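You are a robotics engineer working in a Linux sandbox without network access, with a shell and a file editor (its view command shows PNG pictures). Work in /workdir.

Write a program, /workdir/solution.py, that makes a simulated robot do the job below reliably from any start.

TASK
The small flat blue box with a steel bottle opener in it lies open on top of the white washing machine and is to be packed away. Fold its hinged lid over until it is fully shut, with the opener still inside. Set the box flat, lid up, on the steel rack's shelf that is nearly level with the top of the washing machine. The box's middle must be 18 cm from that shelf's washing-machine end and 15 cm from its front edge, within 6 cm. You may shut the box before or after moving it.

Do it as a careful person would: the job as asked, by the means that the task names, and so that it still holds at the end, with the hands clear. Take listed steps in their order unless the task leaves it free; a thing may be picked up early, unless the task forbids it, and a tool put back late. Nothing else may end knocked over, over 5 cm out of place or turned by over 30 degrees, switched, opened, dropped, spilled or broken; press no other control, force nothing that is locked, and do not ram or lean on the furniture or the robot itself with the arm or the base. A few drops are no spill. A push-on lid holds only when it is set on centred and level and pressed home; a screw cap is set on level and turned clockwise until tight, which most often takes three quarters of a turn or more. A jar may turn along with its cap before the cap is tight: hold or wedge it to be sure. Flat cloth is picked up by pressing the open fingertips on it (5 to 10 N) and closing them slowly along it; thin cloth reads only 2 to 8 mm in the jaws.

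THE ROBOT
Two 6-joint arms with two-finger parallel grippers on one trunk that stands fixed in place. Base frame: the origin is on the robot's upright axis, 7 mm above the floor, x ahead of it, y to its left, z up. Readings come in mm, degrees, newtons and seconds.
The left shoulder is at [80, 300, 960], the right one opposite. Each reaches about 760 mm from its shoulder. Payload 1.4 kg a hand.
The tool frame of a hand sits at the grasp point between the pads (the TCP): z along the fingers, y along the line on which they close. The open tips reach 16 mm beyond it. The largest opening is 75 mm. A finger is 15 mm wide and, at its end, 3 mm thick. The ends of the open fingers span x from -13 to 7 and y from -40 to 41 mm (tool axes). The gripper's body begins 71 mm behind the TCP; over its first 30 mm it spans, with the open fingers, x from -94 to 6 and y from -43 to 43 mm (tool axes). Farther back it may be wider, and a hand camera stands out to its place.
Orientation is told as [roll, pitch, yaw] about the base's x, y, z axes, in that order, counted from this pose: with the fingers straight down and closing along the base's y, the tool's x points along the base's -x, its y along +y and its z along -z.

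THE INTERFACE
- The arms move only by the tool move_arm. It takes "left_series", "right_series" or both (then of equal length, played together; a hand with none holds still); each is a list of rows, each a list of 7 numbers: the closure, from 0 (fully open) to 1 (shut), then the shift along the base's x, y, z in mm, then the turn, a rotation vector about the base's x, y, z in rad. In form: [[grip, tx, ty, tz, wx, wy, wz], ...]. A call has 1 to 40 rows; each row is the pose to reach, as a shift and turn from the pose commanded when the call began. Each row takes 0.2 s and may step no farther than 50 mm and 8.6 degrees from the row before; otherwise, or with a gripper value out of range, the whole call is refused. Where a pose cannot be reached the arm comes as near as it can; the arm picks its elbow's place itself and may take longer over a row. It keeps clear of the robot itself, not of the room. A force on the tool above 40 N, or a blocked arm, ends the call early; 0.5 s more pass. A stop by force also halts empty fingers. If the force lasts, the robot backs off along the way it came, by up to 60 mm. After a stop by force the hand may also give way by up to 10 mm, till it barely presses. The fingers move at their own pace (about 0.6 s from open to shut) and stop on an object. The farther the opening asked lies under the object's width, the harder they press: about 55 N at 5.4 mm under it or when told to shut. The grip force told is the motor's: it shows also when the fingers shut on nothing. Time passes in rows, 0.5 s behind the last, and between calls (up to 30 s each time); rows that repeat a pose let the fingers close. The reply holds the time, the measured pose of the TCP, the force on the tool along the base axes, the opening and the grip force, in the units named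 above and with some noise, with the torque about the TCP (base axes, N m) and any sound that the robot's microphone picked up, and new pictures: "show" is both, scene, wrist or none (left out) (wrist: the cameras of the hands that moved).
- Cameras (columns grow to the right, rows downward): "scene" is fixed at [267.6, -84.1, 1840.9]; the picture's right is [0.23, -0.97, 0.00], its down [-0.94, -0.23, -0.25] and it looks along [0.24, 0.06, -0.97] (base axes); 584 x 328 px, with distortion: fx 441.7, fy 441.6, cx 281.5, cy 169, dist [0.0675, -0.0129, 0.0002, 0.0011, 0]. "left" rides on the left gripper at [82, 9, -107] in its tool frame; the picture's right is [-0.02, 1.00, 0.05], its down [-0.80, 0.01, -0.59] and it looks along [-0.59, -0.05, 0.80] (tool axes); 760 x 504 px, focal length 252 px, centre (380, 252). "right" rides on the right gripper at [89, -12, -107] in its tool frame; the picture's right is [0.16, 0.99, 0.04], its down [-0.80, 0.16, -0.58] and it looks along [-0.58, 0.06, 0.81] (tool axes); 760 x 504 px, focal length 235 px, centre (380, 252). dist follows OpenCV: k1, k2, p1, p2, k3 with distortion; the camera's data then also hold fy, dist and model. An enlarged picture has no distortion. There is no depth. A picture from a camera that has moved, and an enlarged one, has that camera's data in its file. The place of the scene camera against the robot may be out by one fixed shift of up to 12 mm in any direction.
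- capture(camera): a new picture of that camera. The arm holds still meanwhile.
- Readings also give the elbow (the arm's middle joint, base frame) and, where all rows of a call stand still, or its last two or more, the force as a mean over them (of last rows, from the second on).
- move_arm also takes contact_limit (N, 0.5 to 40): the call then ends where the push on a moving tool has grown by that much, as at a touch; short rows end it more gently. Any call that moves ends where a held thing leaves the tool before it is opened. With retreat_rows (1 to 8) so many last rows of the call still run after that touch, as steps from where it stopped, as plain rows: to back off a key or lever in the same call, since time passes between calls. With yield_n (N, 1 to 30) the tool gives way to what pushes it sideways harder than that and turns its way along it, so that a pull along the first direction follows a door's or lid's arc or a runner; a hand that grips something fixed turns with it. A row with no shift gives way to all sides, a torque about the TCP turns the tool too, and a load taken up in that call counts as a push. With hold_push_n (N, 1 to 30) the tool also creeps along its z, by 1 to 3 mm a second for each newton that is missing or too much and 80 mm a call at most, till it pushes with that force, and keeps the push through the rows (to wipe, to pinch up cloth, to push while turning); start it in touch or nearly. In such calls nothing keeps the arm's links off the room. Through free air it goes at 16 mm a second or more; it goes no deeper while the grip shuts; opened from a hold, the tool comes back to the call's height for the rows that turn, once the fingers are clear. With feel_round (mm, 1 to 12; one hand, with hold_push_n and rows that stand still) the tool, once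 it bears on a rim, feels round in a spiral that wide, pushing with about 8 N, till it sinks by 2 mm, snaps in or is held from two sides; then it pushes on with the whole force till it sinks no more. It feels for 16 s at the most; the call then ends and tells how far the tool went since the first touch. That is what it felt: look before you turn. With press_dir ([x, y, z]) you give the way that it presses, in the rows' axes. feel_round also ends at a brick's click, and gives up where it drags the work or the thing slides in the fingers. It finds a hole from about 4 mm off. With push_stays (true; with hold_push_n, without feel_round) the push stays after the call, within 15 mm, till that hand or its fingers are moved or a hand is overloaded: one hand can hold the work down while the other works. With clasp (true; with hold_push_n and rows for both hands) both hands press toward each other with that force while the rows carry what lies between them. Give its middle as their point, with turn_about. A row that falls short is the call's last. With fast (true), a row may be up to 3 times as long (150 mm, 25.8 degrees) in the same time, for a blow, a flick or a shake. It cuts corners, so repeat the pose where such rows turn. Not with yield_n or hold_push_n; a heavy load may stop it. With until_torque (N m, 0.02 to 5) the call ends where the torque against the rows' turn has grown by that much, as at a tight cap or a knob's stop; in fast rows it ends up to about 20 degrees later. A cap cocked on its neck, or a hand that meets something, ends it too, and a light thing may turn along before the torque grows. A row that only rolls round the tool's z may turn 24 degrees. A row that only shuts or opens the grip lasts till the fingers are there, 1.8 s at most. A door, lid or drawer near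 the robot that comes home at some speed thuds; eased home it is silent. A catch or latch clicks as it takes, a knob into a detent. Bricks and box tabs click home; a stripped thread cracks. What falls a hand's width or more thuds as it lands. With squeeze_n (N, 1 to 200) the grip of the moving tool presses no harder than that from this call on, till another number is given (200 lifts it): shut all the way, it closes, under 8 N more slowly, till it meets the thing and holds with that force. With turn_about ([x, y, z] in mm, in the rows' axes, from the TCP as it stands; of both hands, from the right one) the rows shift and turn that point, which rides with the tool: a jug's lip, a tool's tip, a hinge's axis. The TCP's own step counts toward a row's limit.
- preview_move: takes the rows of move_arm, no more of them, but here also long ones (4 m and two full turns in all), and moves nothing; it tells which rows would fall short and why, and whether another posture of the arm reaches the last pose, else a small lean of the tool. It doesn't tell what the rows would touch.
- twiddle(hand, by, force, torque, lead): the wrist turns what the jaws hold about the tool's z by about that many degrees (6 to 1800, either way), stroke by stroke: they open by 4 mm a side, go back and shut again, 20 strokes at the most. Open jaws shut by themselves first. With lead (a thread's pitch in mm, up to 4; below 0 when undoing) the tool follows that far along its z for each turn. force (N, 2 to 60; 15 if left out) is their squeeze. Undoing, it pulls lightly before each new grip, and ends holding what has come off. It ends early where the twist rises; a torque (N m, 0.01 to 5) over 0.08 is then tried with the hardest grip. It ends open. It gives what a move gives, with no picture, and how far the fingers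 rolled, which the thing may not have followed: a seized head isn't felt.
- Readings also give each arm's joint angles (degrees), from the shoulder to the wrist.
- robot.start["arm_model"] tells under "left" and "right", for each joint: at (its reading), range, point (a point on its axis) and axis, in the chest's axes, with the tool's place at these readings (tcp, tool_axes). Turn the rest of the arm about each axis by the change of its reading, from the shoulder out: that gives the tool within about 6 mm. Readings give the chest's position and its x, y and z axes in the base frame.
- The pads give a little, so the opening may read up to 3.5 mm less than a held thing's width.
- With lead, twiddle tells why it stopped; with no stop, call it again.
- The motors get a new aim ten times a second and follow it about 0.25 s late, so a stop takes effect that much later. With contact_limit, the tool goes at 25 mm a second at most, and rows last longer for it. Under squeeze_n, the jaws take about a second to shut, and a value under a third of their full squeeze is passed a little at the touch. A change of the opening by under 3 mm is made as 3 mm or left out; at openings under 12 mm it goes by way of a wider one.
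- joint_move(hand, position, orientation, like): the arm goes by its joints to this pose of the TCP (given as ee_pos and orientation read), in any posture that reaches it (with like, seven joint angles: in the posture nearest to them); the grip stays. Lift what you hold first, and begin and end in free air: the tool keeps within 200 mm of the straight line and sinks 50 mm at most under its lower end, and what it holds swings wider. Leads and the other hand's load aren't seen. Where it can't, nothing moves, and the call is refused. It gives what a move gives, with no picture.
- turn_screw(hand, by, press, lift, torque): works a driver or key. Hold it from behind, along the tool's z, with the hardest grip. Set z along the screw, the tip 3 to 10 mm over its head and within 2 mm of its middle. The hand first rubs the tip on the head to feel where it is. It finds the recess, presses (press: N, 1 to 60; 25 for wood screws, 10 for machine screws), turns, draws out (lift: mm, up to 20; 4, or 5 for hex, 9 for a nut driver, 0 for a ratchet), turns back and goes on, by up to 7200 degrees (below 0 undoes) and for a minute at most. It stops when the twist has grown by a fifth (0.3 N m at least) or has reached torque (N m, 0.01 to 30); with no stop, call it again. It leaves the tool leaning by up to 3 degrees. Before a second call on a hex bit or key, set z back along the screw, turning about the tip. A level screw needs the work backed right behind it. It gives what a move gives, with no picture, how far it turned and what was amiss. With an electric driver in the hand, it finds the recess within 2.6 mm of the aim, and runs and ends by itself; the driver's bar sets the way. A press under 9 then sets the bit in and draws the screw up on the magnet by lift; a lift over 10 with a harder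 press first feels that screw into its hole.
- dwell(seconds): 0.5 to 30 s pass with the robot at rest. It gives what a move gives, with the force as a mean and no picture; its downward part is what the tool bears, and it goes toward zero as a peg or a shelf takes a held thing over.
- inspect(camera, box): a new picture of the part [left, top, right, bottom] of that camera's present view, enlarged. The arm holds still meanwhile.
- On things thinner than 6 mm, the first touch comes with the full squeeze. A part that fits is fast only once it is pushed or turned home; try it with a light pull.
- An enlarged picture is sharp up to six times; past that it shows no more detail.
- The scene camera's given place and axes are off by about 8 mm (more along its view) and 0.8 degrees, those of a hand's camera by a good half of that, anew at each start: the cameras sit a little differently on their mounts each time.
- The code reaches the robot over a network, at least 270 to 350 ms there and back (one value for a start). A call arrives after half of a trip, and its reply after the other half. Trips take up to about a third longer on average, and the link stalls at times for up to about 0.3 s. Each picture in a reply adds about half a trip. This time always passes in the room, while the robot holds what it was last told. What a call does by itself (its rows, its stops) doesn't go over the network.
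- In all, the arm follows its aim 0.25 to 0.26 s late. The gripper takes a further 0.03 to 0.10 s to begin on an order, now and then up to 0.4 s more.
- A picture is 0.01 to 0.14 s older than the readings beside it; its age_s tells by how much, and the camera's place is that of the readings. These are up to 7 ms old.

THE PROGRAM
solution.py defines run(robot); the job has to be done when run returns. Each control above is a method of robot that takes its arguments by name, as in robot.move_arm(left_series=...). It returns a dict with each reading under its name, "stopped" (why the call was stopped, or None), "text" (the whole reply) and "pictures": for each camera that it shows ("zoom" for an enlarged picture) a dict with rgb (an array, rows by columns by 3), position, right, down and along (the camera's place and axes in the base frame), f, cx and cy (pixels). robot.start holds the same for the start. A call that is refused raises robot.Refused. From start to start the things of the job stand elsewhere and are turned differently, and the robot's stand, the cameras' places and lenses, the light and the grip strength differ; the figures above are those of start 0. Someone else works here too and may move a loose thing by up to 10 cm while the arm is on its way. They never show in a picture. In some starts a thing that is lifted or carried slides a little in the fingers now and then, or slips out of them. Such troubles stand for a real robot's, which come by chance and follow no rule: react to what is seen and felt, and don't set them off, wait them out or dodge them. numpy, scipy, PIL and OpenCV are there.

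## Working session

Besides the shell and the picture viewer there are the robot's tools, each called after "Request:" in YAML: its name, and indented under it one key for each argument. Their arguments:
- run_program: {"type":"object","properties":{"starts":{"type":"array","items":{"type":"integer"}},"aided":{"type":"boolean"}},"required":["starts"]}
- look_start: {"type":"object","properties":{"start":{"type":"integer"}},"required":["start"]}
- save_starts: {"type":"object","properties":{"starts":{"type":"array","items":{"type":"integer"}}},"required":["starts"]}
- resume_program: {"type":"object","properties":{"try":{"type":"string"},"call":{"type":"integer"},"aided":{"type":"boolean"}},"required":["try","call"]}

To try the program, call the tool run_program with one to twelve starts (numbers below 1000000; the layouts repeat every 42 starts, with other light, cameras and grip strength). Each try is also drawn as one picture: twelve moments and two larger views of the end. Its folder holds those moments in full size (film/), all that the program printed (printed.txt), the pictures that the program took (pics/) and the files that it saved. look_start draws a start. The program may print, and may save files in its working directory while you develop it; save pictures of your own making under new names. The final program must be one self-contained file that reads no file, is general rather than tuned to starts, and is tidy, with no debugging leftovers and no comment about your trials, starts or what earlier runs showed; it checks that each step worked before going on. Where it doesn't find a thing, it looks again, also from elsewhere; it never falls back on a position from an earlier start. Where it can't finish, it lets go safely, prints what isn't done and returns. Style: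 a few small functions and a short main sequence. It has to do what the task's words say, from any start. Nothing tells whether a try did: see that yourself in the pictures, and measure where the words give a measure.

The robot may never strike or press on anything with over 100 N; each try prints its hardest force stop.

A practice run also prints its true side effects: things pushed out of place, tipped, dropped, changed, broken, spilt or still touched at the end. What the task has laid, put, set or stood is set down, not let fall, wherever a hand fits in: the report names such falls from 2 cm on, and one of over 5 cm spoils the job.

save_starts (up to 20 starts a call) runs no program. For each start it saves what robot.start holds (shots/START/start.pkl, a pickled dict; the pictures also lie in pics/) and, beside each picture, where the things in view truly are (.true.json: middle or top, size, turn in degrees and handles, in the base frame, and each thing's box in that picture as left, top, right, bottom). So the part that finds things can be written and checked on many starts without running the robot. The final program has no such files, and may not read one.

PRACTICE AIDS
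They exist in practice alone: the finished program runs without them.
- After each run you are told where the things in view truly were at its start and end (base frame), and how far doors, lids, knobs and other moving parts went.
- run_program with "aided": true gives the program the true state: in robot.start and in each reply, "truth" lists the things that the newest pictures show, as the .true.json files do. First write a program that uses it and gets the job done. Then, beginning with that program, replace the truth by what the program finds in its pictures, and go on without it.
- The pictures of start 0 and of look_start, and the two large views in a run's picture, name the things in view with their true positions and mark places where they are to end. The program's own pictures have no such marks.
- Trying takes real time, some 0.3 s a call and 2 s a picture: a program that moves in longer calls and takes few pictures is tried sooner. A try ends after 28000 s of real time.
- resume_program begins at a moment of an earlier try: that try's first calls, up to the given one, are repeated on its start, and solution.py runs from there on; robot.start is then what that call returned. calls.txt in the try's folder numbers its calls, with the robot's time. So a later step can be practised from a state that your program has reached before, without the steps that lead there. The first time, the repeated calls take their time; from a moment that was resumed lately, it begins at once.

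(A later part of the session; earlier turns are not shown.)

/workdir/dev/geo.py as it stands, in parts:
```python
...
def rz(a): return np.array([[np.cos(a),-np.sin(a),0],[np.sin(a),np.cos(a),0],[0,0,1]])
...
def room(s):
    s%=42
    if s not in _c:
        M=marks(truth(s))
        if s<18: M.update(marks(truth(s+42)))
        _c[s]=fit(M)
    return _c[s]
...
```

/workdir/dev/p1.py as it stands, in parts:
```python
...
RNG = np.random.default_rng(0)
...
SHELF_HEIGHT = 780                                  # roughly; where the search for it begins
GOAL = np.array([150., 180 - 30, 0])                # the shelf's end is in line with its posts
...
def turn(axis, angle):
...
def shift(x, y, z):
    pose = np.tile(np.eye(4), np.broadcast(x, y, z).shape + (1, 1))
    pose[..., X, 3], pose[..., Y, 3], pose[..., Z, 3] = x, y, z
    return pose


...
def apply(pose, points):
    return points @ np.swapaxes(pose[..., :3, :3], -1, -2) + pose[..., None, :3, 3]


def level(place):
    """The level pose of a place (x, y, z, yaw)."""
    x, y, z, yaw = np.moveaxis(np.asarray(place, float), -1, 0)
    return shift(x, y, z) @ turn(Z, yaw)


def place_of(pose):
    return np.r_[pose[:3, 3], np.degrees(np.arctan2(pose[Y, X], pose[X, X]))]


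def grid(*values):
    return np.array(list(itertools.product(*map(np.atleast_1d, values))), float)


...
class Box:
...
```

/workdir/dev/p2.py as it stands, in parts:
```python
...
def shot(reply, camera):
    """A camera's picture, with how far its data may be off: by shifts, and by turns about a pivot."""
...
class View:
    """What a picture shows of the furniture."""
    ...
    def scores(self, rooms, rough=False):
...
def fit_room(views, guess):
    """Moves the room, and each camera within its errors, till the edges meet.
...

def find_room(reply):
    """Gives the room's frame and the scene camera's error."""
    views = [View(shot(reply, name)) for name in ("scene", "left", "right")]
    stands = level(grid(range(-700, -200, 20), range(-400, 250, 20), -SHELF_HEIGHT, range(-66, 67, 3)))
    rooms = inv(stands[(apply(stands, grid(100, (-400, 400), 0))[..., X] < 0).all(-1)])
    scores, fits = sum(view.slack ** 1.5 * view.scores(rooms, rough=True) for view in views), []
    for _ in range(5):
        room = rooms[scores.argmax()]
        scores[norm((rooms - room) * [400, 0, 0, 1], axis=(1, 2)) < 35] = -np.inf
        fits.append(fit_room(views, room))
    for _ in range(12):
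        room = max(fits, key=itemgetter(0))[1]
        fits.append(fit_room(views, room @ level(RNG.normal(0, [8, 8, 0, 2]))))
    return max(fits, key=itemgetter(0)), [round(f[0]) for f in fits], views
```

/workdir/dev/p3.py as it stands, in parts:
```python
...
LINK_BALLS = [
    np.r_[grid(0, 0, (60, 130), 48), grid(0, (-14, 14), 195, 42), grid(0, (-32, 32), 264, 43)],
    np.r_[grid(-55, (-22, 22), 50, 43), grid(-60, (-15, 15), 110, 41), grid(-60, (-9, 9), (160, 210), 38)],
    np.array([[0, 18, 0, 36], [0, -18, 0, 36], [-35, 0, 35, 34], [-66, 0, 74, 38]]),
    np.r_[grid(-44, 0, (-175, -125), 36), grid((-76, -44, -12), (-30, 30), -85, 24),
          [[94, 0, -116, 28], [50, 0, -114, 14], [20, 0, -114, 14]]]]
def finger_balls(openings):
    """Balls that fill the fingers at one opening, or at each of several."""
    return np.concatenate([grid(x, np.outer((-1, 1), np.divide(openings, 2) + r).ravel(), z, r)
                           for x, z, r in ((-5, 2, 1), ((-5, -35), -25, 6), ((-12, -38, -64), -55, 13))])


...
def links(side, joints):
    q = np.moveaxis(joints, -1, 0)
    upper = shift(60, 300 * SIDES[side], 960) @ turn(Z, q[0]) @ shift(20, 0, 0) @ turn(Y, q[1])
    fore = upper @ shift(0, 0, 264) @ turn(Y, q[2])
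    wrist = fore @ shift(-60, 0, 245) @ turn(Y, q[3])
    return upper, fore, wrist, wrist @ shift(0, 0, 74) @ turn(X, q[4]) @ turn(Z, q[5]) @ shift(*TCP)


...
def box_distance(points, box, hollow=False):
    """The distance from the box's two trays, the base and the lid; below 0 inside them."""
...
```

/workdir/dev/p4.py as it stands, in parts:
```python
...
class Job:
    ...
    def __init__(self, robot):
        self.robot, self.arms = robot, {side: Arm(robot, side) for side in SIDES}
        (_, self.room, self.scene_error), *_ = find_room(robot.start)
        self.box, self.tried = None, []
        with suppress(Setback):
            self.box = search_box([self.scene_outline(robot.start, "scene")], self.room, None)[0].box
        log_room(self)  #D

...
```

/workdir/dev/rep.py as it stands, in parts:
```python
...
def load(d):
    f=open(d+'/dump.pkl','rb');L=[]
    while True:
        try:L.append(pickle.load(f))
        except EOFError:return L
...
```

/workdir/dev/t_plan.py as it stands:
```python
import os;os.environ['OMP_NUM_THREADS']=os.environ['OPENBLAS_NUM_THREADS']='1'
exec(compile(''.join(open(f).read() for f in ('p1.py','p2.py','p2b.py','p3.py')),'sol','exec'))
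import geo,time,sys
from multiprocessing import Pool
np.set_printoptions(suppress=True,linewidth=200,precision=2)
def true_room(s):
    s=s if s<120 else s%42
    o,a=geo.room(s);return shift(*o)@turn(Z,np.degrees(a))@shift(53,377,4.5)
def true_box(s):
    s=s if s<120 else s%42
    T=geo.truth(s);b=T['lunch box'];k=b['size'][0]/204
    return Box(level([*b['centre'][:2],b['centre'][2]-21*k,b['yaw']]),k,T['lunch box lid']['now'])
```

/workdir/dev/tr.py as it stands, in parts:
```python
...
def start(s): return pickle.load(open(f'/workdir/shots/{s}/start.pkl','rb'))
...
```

```bash
cd /workdir/dev && cat tr.py t_room.py show.py mont.py; cat ../runs/023_start167/pics/000_scene.json; cat ../runs/023_start167/pics/000_left.json; python show.py 2 760 023_start167:000_*
```

```text
import json,sys,pickle,glob,numpy as np
def truth(s):
    T={}
    for c in ['scene','left','right']:
        for t in json.load(open(f'/workdir/shots/{s}/pics/000_{c}.true.json'))['things']: T[t['name']]=t
    return T
def start(s): return pickle.load(open(f'/workdir/shots/{s}/start.pkl','rb'))
if __name__=='__main__':
  names=set()
  for s in sorted(int(p.split('/')[1]) for p in glob.glob('shots/*')):
    T=truth(s);names|=set(T)
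    b=T['lunch box'];l=T['lunch box lid']
    d=start(s)
    dl=T.get('washing machine program dial',{})
    if not dl: print(s,'no dial',b['centre'],b['yaw']);continue
    a=np.arctan2(dl['axis'][1],dl['axis'][0]);R=np.array([[np.cos(a),np.sin(a),0],[-np.sin(a),np.cos(a),0],[0,0,1]])
    f=lambda p:(R@(np.array(p)-dl['pivot'])).round().astype(int).tolist()
    print(s,np.int_(b['centre']),int(b['size'][0]),int(b['yaw']),'lid',int(l['now']),'room',round(np.degrees(a)),'box',f(b['centre']),round((b['yaw']-np.degrees(a)+180)%360-180),'rob',f([0,0,0]),'ee',int(d['left_ee_pos'][0]),int(d['right_ee_pos'][0]),'gl',f(T['glasses case']['centre'])[:2] if 'glasses case' in T else '')
  print(names)
  print([t for t in truth(9).values() if 'centre' not in t])
import os;os.environ['OMP_NUM_THREADS']=os.environ['OPENBLAS_NUM_THREADS']='1'
exec(open('p1.py').read()+open('p2.py').read())
import geo,time,sys
from multiprocessing import Pool
np.set_printoptions(suppress=True,linewidth=200)
def true_room(s):
    o,a=geo.room(s);return shift(*o)@turn(Z,np.degrees(a))@shift(53,377,4.5)
XX=np.load('X.npy')
def seen_room(s): return XX[s]@shift(1,3,.5) if s<80 else true_room(s)
def one(s):
    t=time.time();pic=geo.start(s)['pictures']['scene'];room,fix,sc,maps=find_room(pic);t=time.time()-t
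    ref=fit_room(pic,maps[2:],seen_room(s))[0]
    return s,place_of(inv(true_room(s))@room).round(1),place_of(inv(seen_room(s))@inv(fix)@room).round(1),sc,round(ref),round(t,1)
if __name__=='__main__':
    R=Pool(2).map(one,map(int,sys.argv[1:]) if sys.argv[1:] else range(120))
    for r in R:
        if norm(r[1][:2])>25 or abs(r[1][3])>1.5 or max(r[3])<r[4]-8: print(*r)
    for k in (1,2): E=np.array([r[k] for r in R]);print(np.median(E,0),E.std(0).round(1),np.median(abs(E),0))
    print(np.mean([r[-1] for r in R]),np.percentile([max(r[3]) for r in R],[0,10,50]))
# show.py COLS WIDTH RUN:pattern ...   (RUN may be left out after the first)
import cv2,glob,sys
from mont import mont
cols=int(sys.argv[1]);w=int(sys.argv[2]);ims=[]
for pat in sys.argv[3:]:
    if ':' in pat: run,pat=pat.split(':')
    for f in sorted(glob.glob(f'/workdir/runs/{run}/{pat}' if '/' in pat else f'/workdir/runs/{run}/pics/{pat}*.png')):
        im=cv2.imread(f);im=cv2.resize(im,(w,int(im.shape[0]*w/im.shape[1])),interpolation=cv2.INTER_AREA)
        cv2.putText(im,f.split('/')[3][4:]+' '+f.split('/')[-1][:-4],(3,14),0,.5,(0,255,255));ims.append(im)
cv2.imwrite('/workdir/dev/m1.png',mont(ims,cols))
import sys,pickle,numpy as np,cv2
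def mont(ims,cols):
    h=max(i.shape[0] for i in ims);w=max(i.shape[1] for i in ims)
    rows=(len(ims)+cols-1)//cols
    o=np.zeros((rows*h,cols*w,3),np.uint8)
    for k,i in enumerate(ims):
        o[k//cols*h:k//cols*h+i.shape[0],k%cols*w:k%cols*w+i.shape[1]]=i
    return o
if __name__=='__main__':
    cam=sys.argv[1];a,b=int(sys.argv[2]),int(sys.argv[3])
    ims=[]
    for s in range(a,b):
        d=pickle.load(open(f'shots/{s}/start.pkl','rb'))
        im=np.ascontiguousarray(np.array(d['pictures'][cam]['rgb'])[:,:,::-1])
        cv2.putText(im,str(s),(5,20),0,0.7,(0,255,255),2)
        ims.append(im)
    cv2.imwrite(sys.argv[4],mont(ims,3))
{"position": [-43.5, 154.3, 2277.3], "right": [-0.0482, -0.9988, 0.0], "down": [-0.9593, 0.0463, -0.2786], "along": [0.2782, -0.0134, -0.9604], "f": 433.0, "cx": 297.4, "cy": 165.3, "fy": 434.5, "dist": [0.0875, -0.013, -0.0, -0.0004, 0], "model": "radial", "age_s": 0.073}{"position": [217.2, 251.5, 991.9], "right": [0.1371, 0.9905, 0.0048], "down": [0.7926, -0.1126, 0.5993], "along": [0.5941, -0.0784, -0.8006], "f": 237.5, "cx": 380.0, "cy": 252.0, "age_s": 0.016}
```

View /workdir/dev/m1.png

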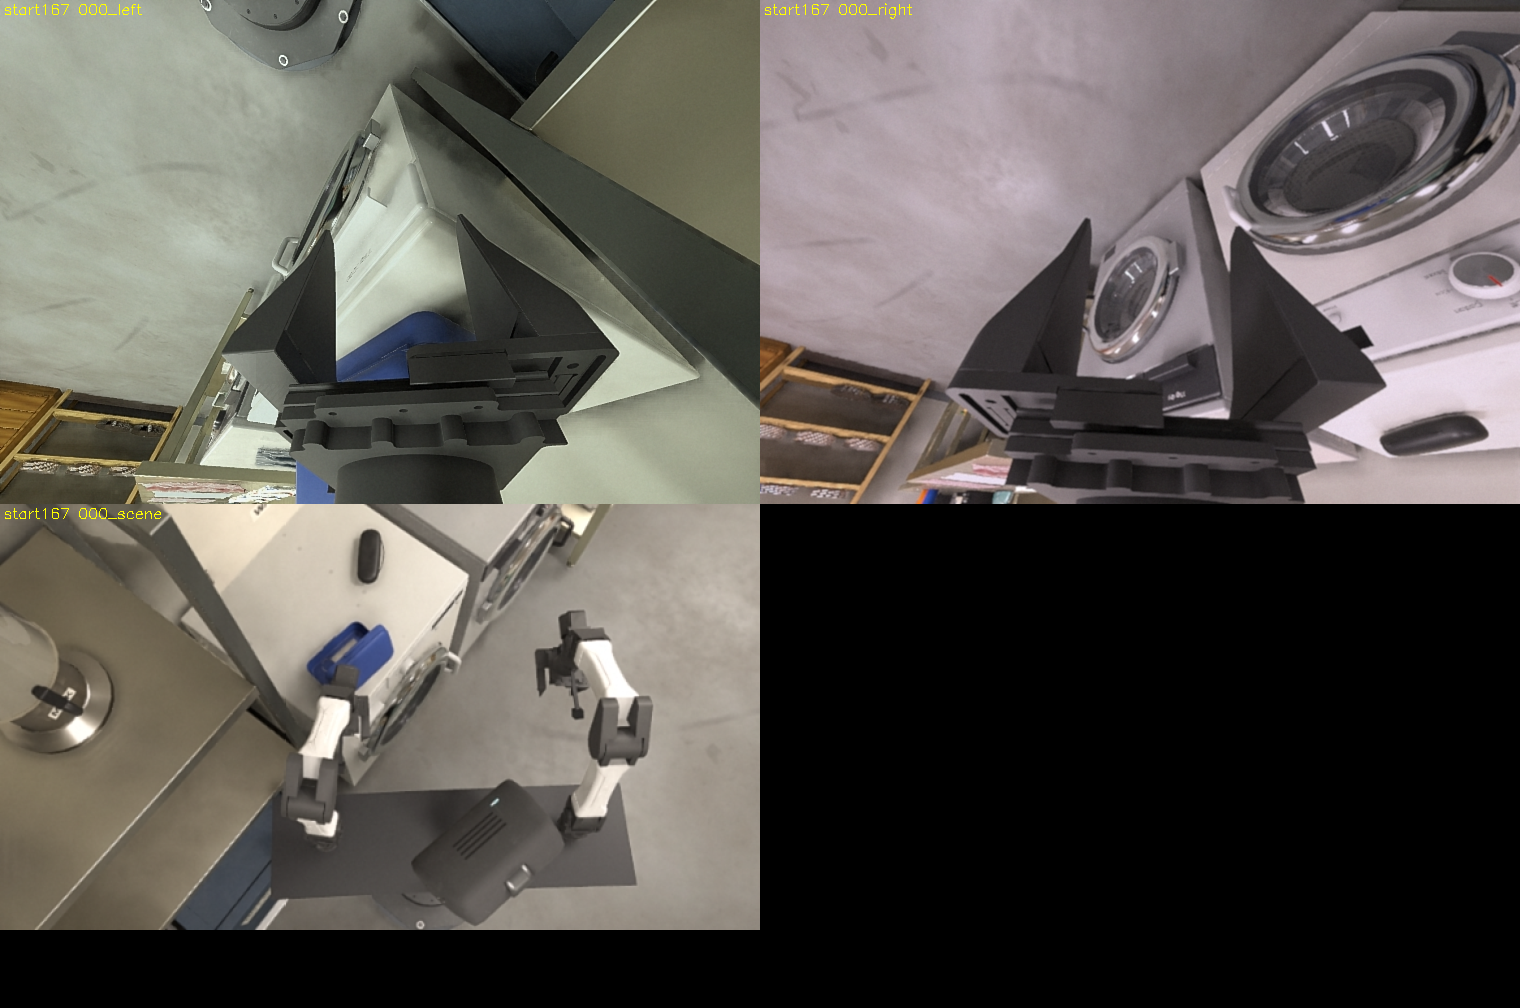

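```bash
cd /workdir/dev && python -c "
import geo,numpy as np
np.set_printoptions(suppress=True,linewidth=200)
for l in range(42):
    o,a=geo.room(l)
    print(l,round(np.degrees(a)),(geo.rz(-a)@(-o)-[53,377,4.5]).round(),[geo.start(s)['pictures']['scene']['position'].round().astype(int).tolist() for s in range(l,120,42)])
"
```

```text
0 2 [-470.   25. -774.] [[268, -84, 1841], [468, -68, 1876], [204, -160, 1808]]
1 43 [-466.  -61. -781.] [[136, 83, 2008], [219, 80, 2026], [266, 54, 2028]]
2 -4 [-430.   30. -780.] [[53, -6, 1497], [242, 37, 1883], [437, -461, 2223]]
3 -5 [-541. -128. -784.] [[506, -154, 1902], [246, -57, 2213], [533, -154, 1905]]
4 2 [-538.  -22. -772.] [[754, -395, 2141], [749, -241, 2183], [735, -256, 2184]]
5 -4 [-406.  -57. -785.] [[443, -331, 2244], [424, -328, 1882], [438, -368, 1865]]
6 51 [-458.   14. -780.] [[567, -77, 1931], [486, 72, 1980], [467, 5, 1975]]
7 -1 [-508.  -72. -791.] [[287, -48, 1864], [226, -116, 1840], [554, -287, 1849]]
8 7 [-450.  -62. -787.] [[615, -345, 2177], [517, -172, 1873], [551, -232, 1851]]
9 -5 [-439.   -0. -781.] [[551, -305, 2199], [527, -346, 2192], [521, -143, 2230]]
10 4 [-453. -101. -787.] [[450, -102, 1875], [267, 34, 1838], [236, 98, 1820]]
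11 -3 [-484.  -55. -783.] [[509, -332, 2236], [524, -400, 2215], [518, -354, 1861]]
12 47 [-396.   28. -775.] [[468, -99, 2303], [562, 126, 2318], [635, -169, 2258]]
13 -5 [-409.  -22. -776.] [[333, -466, 2202], [437, -247, 1907], [499, -428, 2217]]
14 3 [-325. -225. -777.] [[286, -4, 1892], [348, -55, 1897], [332, -182, 1869]]
15 -1 [-433.  -48. -777.] [[177, -14, 1839], [266, 140, 1856], [265, 11, 1871]]
16 40 [-456.    2. -775.] [[-62, 350, 2218], [230, 273, 1945], [229, 141, 1953]]
17 -5 [-451.  -15. -780.] [[390, -235, 1901], [186, -8, 1864], [436, -309, 1888]]
18 4 [-473.  -35. -772.] [[202, 204, 1787], [198, -177, 1788], [291, 142, 1823]]
19 5 [-543.   11. -779.] [[299, -225, 2183], [209, -9, 1818], [363, 156, 1844]]
20 4 [-397.  -43. -780.] [[193, -140, 1881], [336, -131, 1902], [351, -168, 1897]]
21 -4 [-476.  -75. -777.] [[292, 50, 1828], [455, 61, 2220], [284, -28, 1829]]
22 1 [-504. -185. -772.] [[547, -228, 1854], [442, -177, 1865], [576, -255, 1845]]
23 6 [-479.  -24. -777.] [[488, -159, 1879], [422, -233, 1862], [405, -326, 1828]]
24 -5 [-453.   28. -786.] [[441, -327, 1874], [382, -453, 2198], [380, -367, 1854]]
25 5 [-432.  -11. -780.] [[177, -155, 1838], [485, -311, 1825], [163, -135, 1838]]
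26 -3 [-542. -129. -788.] [[506, -109, 1874], [383, -261, 1825], [497, -113, 1871]]
27 6 [-479.  -25. -773.] [[316, -89, 1836], [273, 120, 1827], [312, -86, 1837]]
28 7 [-484.  -31. -784.] [[513, -120, 1851], [212, -90, 1810], [294, 152, 1825]]
29 6 [-450.  -17. -773.] [[657, -359, 2135], [684, -311, 2143], [614, -398, 2133]]
30 0 [-420.   14. -780.] [[233, -165, 1877], [180, -218, 1855], [234, -189, 1874]]
31 6 [-446.   -6. -778.] [[500, -123, 1850], [75, -110, 2114], [324, -27, 1835]]
32 3 [-329.  -97. -774.] [[345, -249, 1790], [389, -382, 2116], [419, -283, 1779]]
33 -3 [-395.   -1. -790.] [[375, -354, 1835], [310, -224, 1870], [332, -215, 1874]]
34 7 [-335.  -16. -785.] [[297, -521, 1670], [318, -205, 1842], [416, -304, 1817]]
35 -4 [-569.  -73. -777.] [[580, -245, 1862], [531, -260, 1858], [304, -65, 1840]]
36 6 [-339.  -12. -776.] [[141, -201, 1840], [86, -30, 1833]]
37 2 [-395.  -21. -774.] [[209, -152, 1850], [372, -324, 1836]]
38 48 [-478.  -20. -781.] [[363, 371, 1991], [599, 303, 1960]]
39 6 [-416.   68. -780.] [[205, -131, 1862], [153, -123, 1845]]
40 7 [-427.   15. -771.] [[338, 6, 1853], [334, 27, 1853]]
41 50 [-461.  -20. -771.] [[217, 137, 1969], [176, 172, 1966]]
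```

Request:
save_starts:
  starts: [167,125,209,251,293,122,164,206,248,127,169,211,132,174,216,138,180,222,142,184]

```text
shots/167: start.pkl, pics/000_scene.true.json, pics/000_right.true.json, pics/000_left.true.json
shots/125: start.pkl, pics/000_scene.true.json, pics/000_right.true.json, pics/000_left.true.json
shots/209: start.pkl, pics/000_scene.true.json, pics/000_right.true.json, pics/000_left.true.json
shots/251: start.pkl, pics/000_scene.true.json, pics/000_right.true.json, pics/000_left.true.json
shots/293: start.pkl, pics/000_scene.true.json, pics/000_right.true.json, pics/000_left.true.json
shots/122: start.pkl, pics/000_scene.true.json, pics/000_right.true.json, pics/000_left.true.json
shots/164: start.pkl, pics/000_scene.true.json, pics/000_right.true.json, pics/000_left.true.json
shots/206: start.pkl, pics/000_scene.true.json, pics/000_right.true.json, pics/000_left.true.json
shots/248: start.pkl, pics/000_scene.true.json, pics/000_right.true.json, pics/000_left.true.json
shots/127: start.pkl, pics/000_scene.true.json, pics/000_right.true.json, pics/000_left.true.json
shots/169: start.pkl, pics/000_scene.true.json, pics/000_right.true.json, pics/000_left.true.json
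shots/211: start.pkl, pics/000_scene.true.json, pics/000_right.true.json, pics/000_left.true.json
shots/132: start.pkl, pics/000_scene.true.json, pics/000_right.true.json, pics/000_left.true.json
shots/174: start.pkl, pics/000_scene.true.json, pics/000_right.true.json, pics/000_left.true.json
shots/216: start.pkl, pics/000_scene.true.json, pics/000_right.true.json, pics/000_left.true.json
shots/138: start.pkl, pics/000_scene.true.json, pics/000_right.true.json, pics/000_left.true.json
shots/180: start.pkl, pics/000_scene.true.json, pics/000_right.true.json, pics/000_left.true.json
shots/222: start.pkl, pics/000_scene.true.json, pics/000_right.true.json, pics/000_left.true.json
shots/142: start.pkl, pics/000_scene.true.json, pics/000_right.true.json, pics/000_left.true.json
shots/184: start.pkl, pics/000_scene.true.json, pics/000_right.true.json, pics/000_left.true.json
```

Request:
save_starts:
  starts: [300,301,302,303,304,305,306,307,308,309,310,311,312,313,314,315,316,317,318,319]

```text
shots/300: start.pkl, pics/000_scene.true.json, pics/000_right.true.json, pics/000_left.true.json
shots/301: start.pkl, pics/000_scene.true.json, pics/000_right.true.json, pics/000_left.true.json
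shots/302: start.pkl, pics/000_scene.true.json, pics/000_right.true.json, pics/000_left.true.json
shots/303: start.pkl, pics/000_scene.true.json, pics/000_right.true.json, pics/000_left.true.json
shots/304: start.pkl, pics/000_scene.true.json, pics/000_right.true.json, pics/000_left.true.json
shots/305: start.pkl, pics/000_scene.true.json, pics/000_right.true.json, pics/000_left.true.json
shots/306: start.pkl, pics/000_scene.true.json, pics/000_right.true.json, pics/000_left.true.json
shots/307: start.pkl, pics/000_scene.true.json, pics/000_right.true.json, pics/000_left.true.json
shots/308: start.pkl, pics/000_scene.true.json, pics/000_right.true.json, pics/000_left.true.json
shots/309: start.pkl, pics/000_scene.true.json, pics/000_right.true.json, pics/000_left.true.json
shots/310: start.pkl, pics/000_scene.true.json, pics/000_right.true.json, pics/000_left.true.json
shots/311: start.pkl, pics/000_scene.true.json, pics/000_right.true.json, pics/000_left.true.json
shots/312: start.pkl, pics/000_scene.true.json, pics/000_right.true.json, pics/000_left.true.json
shots/313: start.pkl, pics/000_scene.true.json, pics/000_right.true.json, pics/000_left.true.json
shots/314: start.pkl, pics/000_scene.true.json, pics/000_right.true.json, pics/000_left.true.json
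shots/315: start.pkl, pics/000_scene.true.json, pics/000_right.true.json, pics/000_left.true.json
shots/316: start.pkl, pics/000_scene.true.json, pics/000_right.true.json, pics/000_left.true.json
shots/317: start.pkl, pics/000_scene.true.json, pics/000_right.true.json, pics/000_left.true.json
shots/318: start.pkl, pics/000_scene.true.json, pics/000_right.true.json, pics/000_left.true.json
shots/319: start.pkl, pics/000_scene.true.json, pics/000_right.true.json, pics/000_left.true.json
```

Request:
save_starts:
  starts: [320,321,322,323,324,325,326,327,328,329,330,331,332,333,334,335,336,337,338,339]

```text
shots/320: start.pkl, pics/000_scene.true.json, pics/000_right.true.json, pics/000_left.true.json
shots/321: start.pkl, pics/000_scene.true.json, pics/000_right.true.json, pics/000_left.true.json
shots/322: start.pkl, pics/000_scene.true.json, pics/000_right.true.json, pics/000_left.true.json
shots/323: start.pkl, pics/000_scene.true.json, pics/000_right.true.json, pics/000_left.true.json
shots/324: start.pkl, pics/000_scene.true.json, pics/000_right.true.json, pics/000_left.true.json
shots/325: start.pkl, pics/000_scene.true.json, pics/000_right.true.json, pics/000_left.true.json
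shots/326: start.pkl, pics/000_scene.true.json, pics/000_right.true.json, pics/000_left.true.json
shots/327: start.pkl, pics/000_scene.true.json, pics/000_right.true.json, pics/000_left.true.json
shots/328: start.pkl, pics/000_scene.true.json, pics/000_right.true.json, pics/000_left.true.json
shots/329: start.pkl, pics/000_scene.true.json, pics/000_right.true.json, pics/000_left.true.json
shots/330: start.pkl, pics/000_scene.true.json, pics/000_right.true.json, pics/000_left.true.json
shots/331: start.pkl, pics/000_scene.true.json, pics/000_right.true.json, pics/000_left.true.json
shots/332: start.pkl, pics/000_scene.true.json, pics/000_right.true.json, pics/000_left.true.json
shots/333: start.pkl, pics/000_scene.true.json, pics/000_right.true.json, pics/000_left.true.json
shots/334: start.pkl, pics/000_scene.true.json, pics/000_right.true.json, pics/000_left.true.json
shots/335: start.pkl, pics/000_scene.true.json, pics/000_right.true.json, pics/000_left.true.json
shots/336: start.pkl, pics/000_scene.true.json, pics/000_right.true.json, pics/000_left.true.json
shots/337: start.pkl, pics/000_scene.true.json, pics/000_right.true.json, pics/000_left.true.json
shots/338: start.pkl, pics/000_scene.true.json, pics/000_right.true.json, pics/000_left.true.json
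shots/339: start.pkl, pics/000_scene.true.json, pics/000_right.true.json, pics/000_left.true.json
```

Request:
save_starts:
  starts: [340,341,342,348,352,374,377,379,384,390,394,416,419,421,426,432,436,458,461,350]

```text
shots/340: start.pkl, pics/000_scene.true.json, pics/000_right.true.json, pics/000_left.true.json
shots/341: start.pkl, pics/000_scene.true.json, pics/000_right.true.json, pics/000_left.true.json
shots/342: start.pkl, pics/000_scene.true.json, pics/000_right.true.json, pics/000_left.true.json
shots/348: start.pkl, pics/000_scene.true.json, pics/000_right.true.json, pics/000_left.true.json
shots/352: start.pkl, pics/000_scene.true.json, pics/000_right.true.json, pics/000_left.true.json
shots/374: start.pkl, pics/000_scene.true.json, pics/000_right.true.json, pics/000_left.true.json
shots/377: start.pkl, pics/000_scene.true.json, pics/000_right.true.json, pics/000_left.true.json
shots/379: start.pkl, pics/000_scene.true.json, pics/000_right.true.json, pics/000_left.true.json
shots/384: start.pkl, pics/000_scene.true.json, pics/000_right.true.json, pics/000_left.true.json
shots/390: start.pkl, pics/000_scene.true.json, pics/000_right.true.json, pics/000_left.true.json
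shots/394: start.pkl, pics/000_scene.true.json, pics/000_right.true.json, pics/000_left.true.json
shots/416: start.pkl, pics/000_scene.true.json, pics/000_right.true.json, pics/000_left.true.json
shots/419: start.pkl, pics/000_scene.true.json, pics/000_right.true.json, pics/000_left.true.json
shots/421: start.pkl, pics/000_scene.true.json, pics/000_right.true.json, pics/000_left.true.json
shots/426: start.pkl, pics/000_scene.true.json, pics/000_right.true.json, pics/000_left.true.json
shots/432: start.pkl, pics/000_scene.true.json, pics/000_right.true.json, pics/000_left.true.json
shots/436: start.pkl, pics/000_scene.true.json, pics/000_right.true.json, pics/000_left.true.json
shots/458: start.pkl, pics/000_scene.true.json, pics/000_right.true.json, pics/000_left.true.json
shots/461: start.pkl, pics/000_scene.true.json, pics/000_right.true.json, pics/000_left.true.json
shots/350: start.pkl, pics/000_scene.true.json, pics/000_right.true.json, pics/000_left.true.json
```

```bash
cd /workdir/dev && cat > t_room3.py <<'E'
import os;os.environ['OMP_NUM_THREADS']=os.environ['OPENBLAS_NUM_THREADS']='1'
exec(''.join(open(f).read() for f in ('p1.py','p2.py','p2b.py','p3.py')))
import geo,time,sys,pickle
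from multiprocessing import Pool
np.set_printoptions(suppress=True,linewidth=200,precision=1)
ALL=sorted(map(int,os.listdir('../shots')))
def true_room(s):
    o,a=geo.room(s);return shift(*o)@turn(Z,np.degrees(a))@shift(53,377,4.5)
def one(s):
    t=time.time();best,sc,views=find_room(geo.start(s));t=time.time()-t
    ref=fit_room(views,true_room(s))
    return s,place_of(inv(true_room(s))@best[1]).round(1),sc,place_of(inv(true_room(s))@ref[1]).round(1),round(ref[0]),t,best
if __name__=='__main__':
    R=Pool(2).map(one,map(int,sys.argv[1:]) if sys.argv[1:] else ALL,1)
    if not sys.argv[1:]: pickle.dump(R,open('R.pkl','wb'))
    for r in R:
        m=r[1]
        if sys.argv[1:] or norm(m[:2])>18 or abs(m[3])>1.3 or r[4]>max(r[2])+25: print(*r[:5])
    for k in (1,3): e=np.array([r[k] for r in R]);print(np.median(e,0).round(1),e.std(0).round(1),np.median(abs(e-np.median(e,0)),0).round(1))
    print(len(R),np.mean([r[5] for r in R]),np.percentile([max(r[2]) for r in R],[0,10,50]))
E
sleep 5; time python t_room3.py 167 83 102
```

```text
167 [ -51.5 -682.     4.9  -44.7] [140, 123, 138, 130, 124, 147, 116, 124, 149, 124, 146, 149, 152, 128, 118, 146, 119] [ 1.3  3.   1.7 -0.3] 258
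83 [-75.1   2.8   4.6   0.3] [245, 213, 207, 234, 233, 221, 194, 215, 179, 202, 192, 244, 249, 242, 184, 198, 159] [-8.9  0.1  5.3 -0.8] 266
102 [-7.1 -0.   6.8 -0.1] [168, 147, 147, 223, 198, 225, 215, 222, 224, 260, 260, 218, 268, 215, 267, 266, 267] [-7.   0.1  7.2 -0.1] 268
[-51.5   0.    4.9  -0.1] [ 28.2 322.2   1.   21.1] [23.6  2.8  0.3  0.4]
[-7.   0.1  5.3 -0.3] [4.4 1.4 2.3 0.3] [1.9 0.  1.9 0.2]
3 12.66503898302714 [152.  171.4 249. ]
real	0m26.494s
user	0m38.786s
sys	0m0.360s
```

```bash
cd /workdir/dev; cat > t_rough.py <<'E'
exec(open('t_room3.py').read().split("def one")[0])
def one(s):
    reply=geo.start(s)
    views = [View(shot(reply, name)) for name in ("scene", "left", "right")]
    stands = level(grid(range(-700, -200, 20), range(-400, 250, 20), -SHELF_HEIGHT, range(-66, 67, 3)))
    rooms = inv(stands[(apply(stands, grid(100, (-400, 400), 0))[..., X] < 0).all(-1)])
    t=time.time();S=np.array([view.scores(rooms, rough=True) for view in views],'f');t=time.time()-t
    return s,S,t
if __name__=='__main__':
    R=Pool(2).map(one,ALL,1);pickle.dump(R,open('rough.pkl','wb'));print(np.mean([r[2] for r in R]),R[0][1].shape)
E
time python t_rough.py
```

```text
Still running in the background as job /tmp/bash_jobs.1000/f3067b311fef (pid 9039).
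```

```bash
cd /workdir/dev && cat /tmp/bash_jobs.1000/f3067b311fef/stdout; cat > t_rough2.py <<'E'
exec(open('t_room3.py').read().split("def one")[0])
stands = level(grid(range(-700, -200, 20), range(-400, 250, 20), -SHELF_HEIGHT, range(-66, 67, 3)))
rooms = inv(stands[(apply(stands, grid(100, (-400, 400), 0))[..., X] < 0).all(-1)])
def dist(room): return norm((rooms - room) * [400, 0, 0, 1], axis=(1, 2))
def rank(sc,tr,n=40,r=35):
    sc=sc.copy();d=dist(tr)
    for k in range(n):
        i=sc.argmax()
        if d[i]<40: return k
        sc[dist(rooms[i])<r]=-np.inf
    return n
if __name__=='__main__':
  out=[]
  for s,S,t in pickle.load(open('rough.pkl','rb')):
    tr=true_room(s);sc=S[0]+2.83*(S[1]+S[2]);k=rank(sc,tr)
    out.append(k)
    if k>1:
        i=sc.argmax();j=np.where(dist(tr)<40,sc,-99).argmax()
        print(s,s%42,k,place_of(inv(tr)@rooms[i]),S[:,i],S[:,j])
  print(np.bincount(out))
E
time python t_rough2.py
```

```text
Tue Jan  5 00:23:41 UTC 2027
5.38896965265274 (3, 30327)
6 6 4 [ -88.4 -606.9    0.5  -44.8] [ 0.4  9.2 12.8] [37.4  3.2  4. ]
8 8 3 [ -20.2 -229.1   -7.4   -3.6] [11.3  8.2  9.4] [7.2 6.7 9.2]
18 18 3 [-76.4  23.4   7.6   5.5] [16.2  8.3 10.7] [15.1  8.7  7.9]
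34 34 2 [49.   0.1 -5.3 -6.6] [14.4  9.3  9.3] [19.7  8.4  6.7]
54 12 3 [-15.5  33.8   5.2  -2.1] [26.2  4.   2.7] [29.1  2.   2.3]
83 41 3 [-81.    7.6   8.5   1.1] [23.2 10.4  6.8] [28.1  8.2  5.7]
102 18 11 [ -73.5 -217.4    7.6    5.5] [ 6.7 11.2 12.1] [15.2  8.1  8.9]
113 29 12 [-9.3 40.2  6.6 -0.3] [ 1.4  9.2 12.6] [ 3.1  8.4 11.3]
125 41 2 [-39.5   6.3   8.5  -1.9] [32.6  8.7  3.7] [35.4  7.6  3. ]
132 6 6 [ -88.4 -606.9    0.5  -44.8] [-0.3  8.1 11.8] [28.6  4.1  3.4]
167 41 9 [ -95.1 -649.2    8.5  -43.9] [ 6.4  8.3 12.9] [24.7  8.   4.3]
174 6 8 [ -17.7 -531.4    0.5  -47.8] [0.6 8.7 8.5] [23.3  4.3  3. ]
209 41 40 [ -88.8 -659.4    8.5  -40.9] [ 4.6  9.3 12.8] [13.8  9.   5.7]
312 18 2 [-12.   41.1   7.6  -0.5] [16.1  7.2  7. ] [27.8  5.8  3.6]
335 41 3 [-81.    7.6   8.5   1.1] [19.9 10.1  6. ] [26.9  6.   4.4]
337 1 7 [ -64.8 -638.7   -0.6  -40.4] [ 1.5 11.   6.9] [15.   7.2  4.4]
342 6 3 [ -88.4 -606.9    0.5  -44.8] [-0.3  7.3 12.4] [30.6  3.5  4.3]
421 1 2 [-17.7  24.9  -0.6  -4.4] [13.   7.6  3.9] [18.2  5.2  3.7]
[177   5   4   6   1   0   1   1   1   1   0   1   1   0   0   0   0   0   0   0   0   0   0   0   0   0   0   0   0   0   0   0   0   0   0   0   0   0   0   0   1]
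real	0m1.070s
user	0m0.944s
sys	0m0.092s
```

```bash
cd /workdir/dev && cat > t_rough3.py <<'E'
exec(open('t_rough2.py').read().split("if __name__")[0])
def reach(r): return norm(apply(r,GOAL[None])[...,:2]-[[80,300],[80,-300]],axis=-1).min(-1)
print(np.sort([reach(true_room(s)) for s in range(42)]))
R=pickle.load(open('rough.pkl','rb'))
for lim in (9999,760):
  ok=reach(rooms)<lim;print(ok.mean())
  for w in (0.5,1,1.5,2,2.83):
    out=[rank(np.where(ok,S[0]+w*(S[1]+S[2]),-99),true_room(s)) for s,S,t in R]
    print(lim,w,np.bincount(out)[:3],[(r[0],k) for r,k in zip(R,out) if k>2])
E
time python t_rough3.py
```

```text
[272.7 325.2 331.7 351.9 354.  354.5 385.2 386.5 391.2 401.5 457.3 470.1 488.3 492.5 494.3 501.5 502.1 504.9 505.3 505.8 506.  515.9 517.2 523.4 528.3 529.5 530.3 535.7 555.  556.8 558.  562.9 572.2
 573.9 576.  577.6 591.5 607.3 611.4 630.2 635.5 663.2]
1.0
9999 0.5 [186   3   3] [(8, 3), (69, 7), (71, 5), (83, 9), (102, 14), (127, 9), (167, 3), (312, 5)]
9999 1 [189   6   0] [(8, 3), (102, 6), (113, 21), (312, 3), (335, 3)]
9999 1.5 [188   5   3] [(8, 5), (102, 3), (113, 18), (335, 3)]
9999 2 [186   4   4] [(8, 4), (83, 4), (102, 8), (113, 16), (209, 8), (335, 3)]
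9999 2.83 [177   5   4] [(6, 4), (8, 3), (18, 3), (54, 3), (83, 3), (102, 11), (113, 12), (132, 6), (167, 9), (174, 8), (209, 40), (335, 3), (337, 7), (342, 3)]
0.9306558512216836
760 0.5 [187   4   3] [(8, 3), (69, 6), (71, 5), (83, 9), (127, 9), (167, 3)]
760 1 [190   6   1] [(8, 3), (113, 21), (335, 3)]
760 1.5 [189   5   2] [(8, 5), (102, 3), (113, 18), (335, 3)]
760 2 [187   4   3] [(8, 4), (83, 4), (102, 8), (113, 16), (209, 4), (335, 3)]
760 2.83 [181   6   5] [(8, 3), (18, 3), (54, 3), (83, 3), (102, 11), (113, 12), (209, 40), (335, 3)]
real	0m4.737s
user	0m4.642s
sys	0m0.092s
```

```bash
cd /workdir/dev && python - <<'E'
s=open('p2.py').read()
a=s.index('def find_room(reply):')
s=s[:a]+'''def refit_room(views, fit, tries):
    """The best of a fit and of new ones that begin close to it."""
    for _ in range(tries):
        fit = max(fit, fit_room(views, fit[1] @ level(RNG.normal(0, [8, 8, 0, 2]))), key=itemgetter(0))
    return fit


def find_room(reply):
    """Tries every way in which the robot could stand within reach of the goal.
    Gives a score, the room's frame and the scene camera's error."""
    views = [View(shot(reply, name)) for name in ("scene", "left", "right")]
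    stands = level(grid(range(-700, -200, 20), range(-400, 250, 20), -SHELF_HEIGHT, range(-66, 67, 3)))
    shoulders = apply(stands, grid(80, (-300, 300), SHELF_HEIGHT))
    rooms = inv(stands[(shoulders[..., X] < -60).all(1) & (norm(shoulders - GOAL, axis=2) < 760).any(1)])
    scores, fits = sum(view.slack ** 0.5 * view.scores(rooms, rough=True) for view in views), []
    for _ in range(10):
        room = rooms[scores.argmax()]
        scores[norm((rooms - room) * [400, 0, 0, 1], axis=(1, 2)) < 40] = -np.inf
        fits.append(refit_room(views, fit_room(views, room), 2))
    return refit_room(views, max(fits, key=itemgetter(0)), 10)
'''
open('p2.py','w').write(s)
s=open('p4.py').read()
s=s.replace("(_, self.room, self.scene_error), *_ = find_room(robot.start)","_, self.room, self.scene_error = find_room(robot.start)")
open('p4.py','w').write(s)
s=open('t_room3.py').read()
s=s.replace("best,sc,views=find_room(geo.start(s));t=time.time()-t","best=find_room(geo.start(s));t=time.time()-t;sc=[round(best[0])];views=[View(shot(geo.start(s), name)) for name in ('scene','left','right')]")
open('t_room3.py','w').write(s)
E
grep -n "find_room" *.py | head -20; (time python t_room3.py) > room.log 2>&1 &
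sleep 1; grep -v '^  ' ../runs/023_start161/log.txt | ./lg | head -20; cat t_d.py
```

```text
mock.py:15:def find_room(r): return (0,G['room'],np.eye(4)),0
p2.py:140:def find_room(reply):
p2_old.py:165:def find_room(picture):
p4.py:97:        _, self.room, self.scene_error = find_room(robot.start)
t_ov.py:7:    r=find_room(picture)
t_room.py:11:    t=time.time();pic=geo.start(s)['pictures']['scene'];room,fix,sc,maps=find_room(pic);t=time.time()-t
t_room3.py:10:    t=time.time();best=find_room(geo.start(s));t=time.time()-t;sc=[round(best[0])];views=[View(shot(geo.start(s), name)) for name in ('scene','left','right')]
room [564 28 775 -3] box (array([142.1, -220.5, 69.8, 131]), 'ERR [-3 -7 -0 0] 0 t 0')
STEP find_box
4 scene lead 0.55 [141 -221 70 131] size 1.012 lid 76 match 0.95 stray 0.00 ERR [-4 -8 -0 0] 0 t 0
7 afar lead 0.47 [139 -212 73 131] size 1.009 lid 76 match 0.86 stray 0.00 ERR [-5 1 2 0] 0 t 0
STEP move_box
10 close [110 -220 78 132] size 1.010 lid 75 match 0.36 stray 0.00 ERR [-35 -5 8 1] 72 t 0
SETBACK the box doesn't look as it should
STEP find_box
14 scene lead 0.06 [140 -225 70 131] size 1.045 lid -1 match 0.52 stray 0.00 ERR [-6 -11 -0 0] -3 t 0
17 afar lead 0.23 [140 -220 70 131] size 1.046 lid -0 match 0.73 stray 0.00 ERR [-6 -6 0 0] -2 t 0
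STEP reopen_lid
SETBACK the lid is out of reach
STEP find_box
21 scene lead 0.13 [136 -222 70 132 ] size 1.039 lid 3 match 0.53 stray 0.00 ERR [-9 -8 -0 0] -0 t 0
24 afar lead 0.02 [139 -217 70 132 ] size 1.044 lid -0 match 0.69 stray 0.00 ERR [-7 -3 0 0] -2 t 0
33 afar lead 0.06 [139 -219 70 132] size 1.044 lid 1 match 0.73 stray 0.00 ERR [-6 -5 0 1 ] -2 t 0
35 afar lead 0.09 [130 -212 75 -48] size 1.069 lid 75 match 0.76 stray 0.00 ERR [-15 1 4 -179] 72 t 0
SETBACK the box is not to be found
STEP find_box
39 scene lead 0.04 [139 -224 70 131] size 1.045 lid -0 match 0.51 stray 0.00 ERR [-6 -11 -0 0] -2 t 0
from rep import *
d='/workdir/runs/'+sys.argv[1];s=int(d.split('start')[1]);room=true_room(s);a,b=map(int,sys.argv[2:4])
for n,side,rows,q,op,bx,w,tilt,heard in load(d):
    if a<=n<=b:
        box=Box(**bx);fr=links(side,q);balls=LINK_BALLS+[finger_balls(op)]
        C=[apply(fr[min(i,3)],B[:,:3]) for i,B in enumerate(balls)]
        g=[(box_distance(c,box)-B[:,3]).min().round() for c,B in zip(C,balls)]
        f=[(block_distance(apply(inv(room),c),FURNITURE)-B[:,3]).min().round() for c,B in zip(C,balls)]
        print(n,side,'q',q.round(),'box',place_of(inv(room)@box.pose).round(),box.lid,'tilt',tilt,'gapbox',np.array(g),'furn',np.array(f))
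```

```bash
cd /workdir/dev && sed -i 's/def find_room(r): return (0,G\[.room.\],np.eye(4)),0/def find_room(r): return 0,G["room"],np.eye(4)/' mock.py; python t_d.py 023_start161 4 12; grep -E '^  ([5-9]|10|11) ' ../runs/023_start161/log.txt; cat rep.py; ls ../runs/023_start161/pics | grep png | head -12; python show.py 2 700 023_start161:007* 010*
```

```text
5 right q [-49.  -2. 101.  45.  -2.  42.] box [ 139. -221.   68.  132.] 75.0 tilt 0 gapbox [472. 494. 483. 370. 434.] furn [411. 448. 383. 281. 236.]
6 right q [ 2.  5. 90. 41. -5. 85.] box [ 139. -221.   68.  132.] 75.0 tilt 0 gapbox [455. 344. 256. 178. 119.] furn [399. 347. 263. 189. 240.]
8 right q [ 15.  11.  96. -13.  30. -12.] box [ 139. -221.   68.  132.] 75.0 tilt 0 gapbox [449. 285. 245. 117. 132.] furn [395. 285. 198. 166. 200.]
9 right q [ 35.  43.  99. -54.  55. -90.] box [ 140. -222.   68.  132.] 20.9 tilt 0 gapbox [372. 205. 178.  84.  66.] furn [351. 182.  93.  25.  44.]
11 right q [-32.  10. 100.  -2.  28. -46.] box [ 140. -221.   68.  132.] 2.6 tilt 0 gapbox [489. 449. 428. 384. 419.] furn [397. 364. 299. 245. 258.]
12 right q [-100.  -10.  120.   60.    0.   -0.] box [ 140. -221.   68.  132.] 2.6 tilt 0 gapbox [513. 599. 677. 589. 656.] furn [423. 537. 513. 448. 464.]
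  5 t42 r n21 lag [-3.6  1.1 -0.9] dq [-0.2 -0.4  0.5  0.3  0.1 -0.3] F [-2. -0. -1.] w 0.0   
  6 t48 r n21 lag [-3.2 -1.5 -1.3] dq [-0.1 -0.6  0.7  0.1  0.1 -0.2] F [ 0. -0.  0.] w 0.0   
  8 t62 r n25 lag [-2.4 -1.5  4.7] dq [-0.2 -0.7 -0.2  0.8 -0.3  0.3] F [-1. -1.  2.] w 0.0   
  9 t67 r n25 lag [ 1.1 -0.1 13.1] dq [-0.1 -1.  -0.4 -0.8 -0.3 -0.2] F [-0. -0.  1.] w 0.0   
  11 t77 r n35 lag [ 2.4 -1.2 -1.9] dq [ 0.1  0.7 -0.1 -0.7  0.3 -0.5] F [ 3. -1. -0.] w 0.0   
# rep.py RUNPREFIX [-v starts] : compact summary
import sys,glob,re,pickle
from t_plan import *
def load(d):
    f=open(d+'/dump.pkl','rb');L=[]
    while True:
        try:L.append(pickle.load(f))
        except EOFError:return L
if __name__=='__main__':
  for d in sorted(glob.glob(f'/workdir/runs/{sys.argv[1]}_*'),key=lambda d:int(d.split('start')[1])):
    s=int(d.split('start')[1]);T=open(d+'/log.txt').read().splitlines();L=load(d)
    room=np.array(re.search(r'\[(.*?)\]',T[0])[1].split(),float)
    b=L[-1][5] if L else None
    print(s,'roomerr',(room-place_of(true_room(s))).round(1),'end',b and place_of(inv(true_room(s))@b['pose']).round(),b and b['lid'],'legs',[l.split()[1][0]+l.split()[2] for l in T if l.startswith('LEG')],'min match',min([float(m) for l in T if 'close' in l for m in re.findall(r'match (\S+)',l)],default=0))
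    for a,c in zip(L,L[1:]):
        if not (a[5] and c[5]): continue
        dp=place_of(inv(a[5]['pose'])@c[5]['pose']);dl=c[5]['lid']-a[5]['lid']
        held=lambda e:e[4]==0 and e[6]>.8
        if not held(a) and not held(c) and (norm(dp[:3])>6 or abs(dp[3])>4): print('   moved free at call',c[0],dp.round(),'lid',round(dl))
        if held(a) and not held(c) and (norm(dp[:3])>10 or abs(dp[3])>6): print('   at release',c[0],dp.round(),'tilt',a[7])
        if held(a) and held(c) and abs(c[7]-a[7])>4: print('   tilt',c[0],a[7],c[7])
        if c[8] and c[8]!='click': print('   heard',c[0],c[8])
    print('  ',[l for l in T if l.startswith('force')],end='\n') if '-f' in sys.argv else 0
000_left.png
000_right.png
000_scene.png
005_scene.png
006_zoom.png
011_right.png
016_right.png
021_scene.png
022_zoom.png
027_right.png
031_scene.png
032_zoom.pngTraceback (most recent call last):
  File "/workdir/dev/show.py", line 10, in <module>
    cv2.imwrite('/workdir/dev/m1.png',mont(ims,cols))
                                      ~~~~^^^^^^^^^^
  File "/workdir/dev/mont.py", line 3, in mont
    h=max(i.shape[0] for i in ims);w=max(i.shape[1] for i in ims)
ValueError: max() iterable argument is empty
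```

```bash
cd /workdir/dev && cat > t_rows.py <<'E'
# t_rows.py RUN call : gaps of each commanded row to the true box before the call
from rep import *
d='/workdir/runs/'+sys.argv[1];s=int(d.split('start')[1]);room=true_room(s);L=load(d)
for p,(n,side,rows,q,op,bx,w,tilt,heard) in zip(L,L[1:]):
    if str(n) in sys.argv[2:]:
        box=Box(**p[5]);print('call',n,'opening',p[4],op,'lid',box.lid,bx['lid'])
        for q in rows[::2 if len(rows)>12 else 1]:
            fr=links(side,q);balls=LINK_BALLS+[finger_balls(op)]
            C=[apply(fr[min(i,3)],B[:,:3]) for i,B in enumerate(balls)]
            g=[(box_distance(c,box)-B[:,3]).min().round() for c,B in zip(C,balls)]
            print(q.round(),np.array(g),'tcp in box',(inv(box.pose)@fr[3])[:3,3].round())
E
python t_rows.py 023_start161 9; python show.py 2 700 023_start161:011* 016*; cat ../runs/023_start161/calls.txt | head -20
```

```text
call 9 opening 0 0 lid 75.0 20.9
[ 16.  12.  96. -14.  30. -13.] [448. 279. 240. 113. 126.] tcp in box [ 20. 107. 301.]
[ 16.  12.  96. -16.  31. -16.] [447. 275. 238. 114. 127.] tcp in box [ 19. 106. 303.]
[ 17.  14.  96. -20.  33. -23.] [446. 268. 235. 115. 128.] tcp in box [ 19. 103. 307.]
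[ 19.  15.  96. -25.  36. -32.] [442. 257. 224. 111. 127.] tcp in box [ 20. 100. 312.]
[ 21.  18.  95. -31.  40. -43.] [436. 242. 209. 105. 123.] tcp in box [ 24.  97. 316.]
[ 23.  21.  95. -38.  45. -56.] [422. 225. 191.  96. 116.] tcp in box [ 31.  93. 316.]
[ 25.  26.  95. -45.  49. -69.] [401. 204. 171.  80.  99.] tcp in box [ 44.  87. 304.]
[ 28.  31.  95. -50.  53. -80.] [377. 185. 152.  57.  69.] tcp in box [ 63.  76. 272.]
[ 31.  36.  96. -53.  55. -85.] [357. 174. 145.  45.  40.] tcp in box [ 80.  64. 233.]
[ 32.  39.  98. -53.  55. -88.] [343. 171. 146.  50.  17.] tcp in box [ 96.  55. 196.]
[ 34.  42.  99. -53.  55. -89.] [332. 173. 149.  61.   7.] tcp in box [109.  50. 167.]
[ 35.  43.  99. -53.  56. -90.] [326. 175. 150.  68.  13.] tcp in box [117.  48. 149.]
[ 35.  44.  99. -53.  56. -90.] [324. 176. 151.  71.  16.] tcp in box [119.  48. 143.]
1 25.5 s move_arm
2 34.5 s move_arm
3 34.8 s capture
4 35.3 s inspect
5 42.5 s move_arm
6 47.6 s move_arm
7 48.0 s capture
8 61.5 s move_arm
9 67.4 s move_arm
10 67.7 s capture
11 76.6 s move_arm
12 84.5 s move_arm
13 84.8 s capture
14 85.4 s inspect
15 91.9 s move_arm
16 96.9 s move_arm
17 97.3 s capture
18 106.4 s move_arm
19 111.4 s move_arm
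20 111.7 s capture
```

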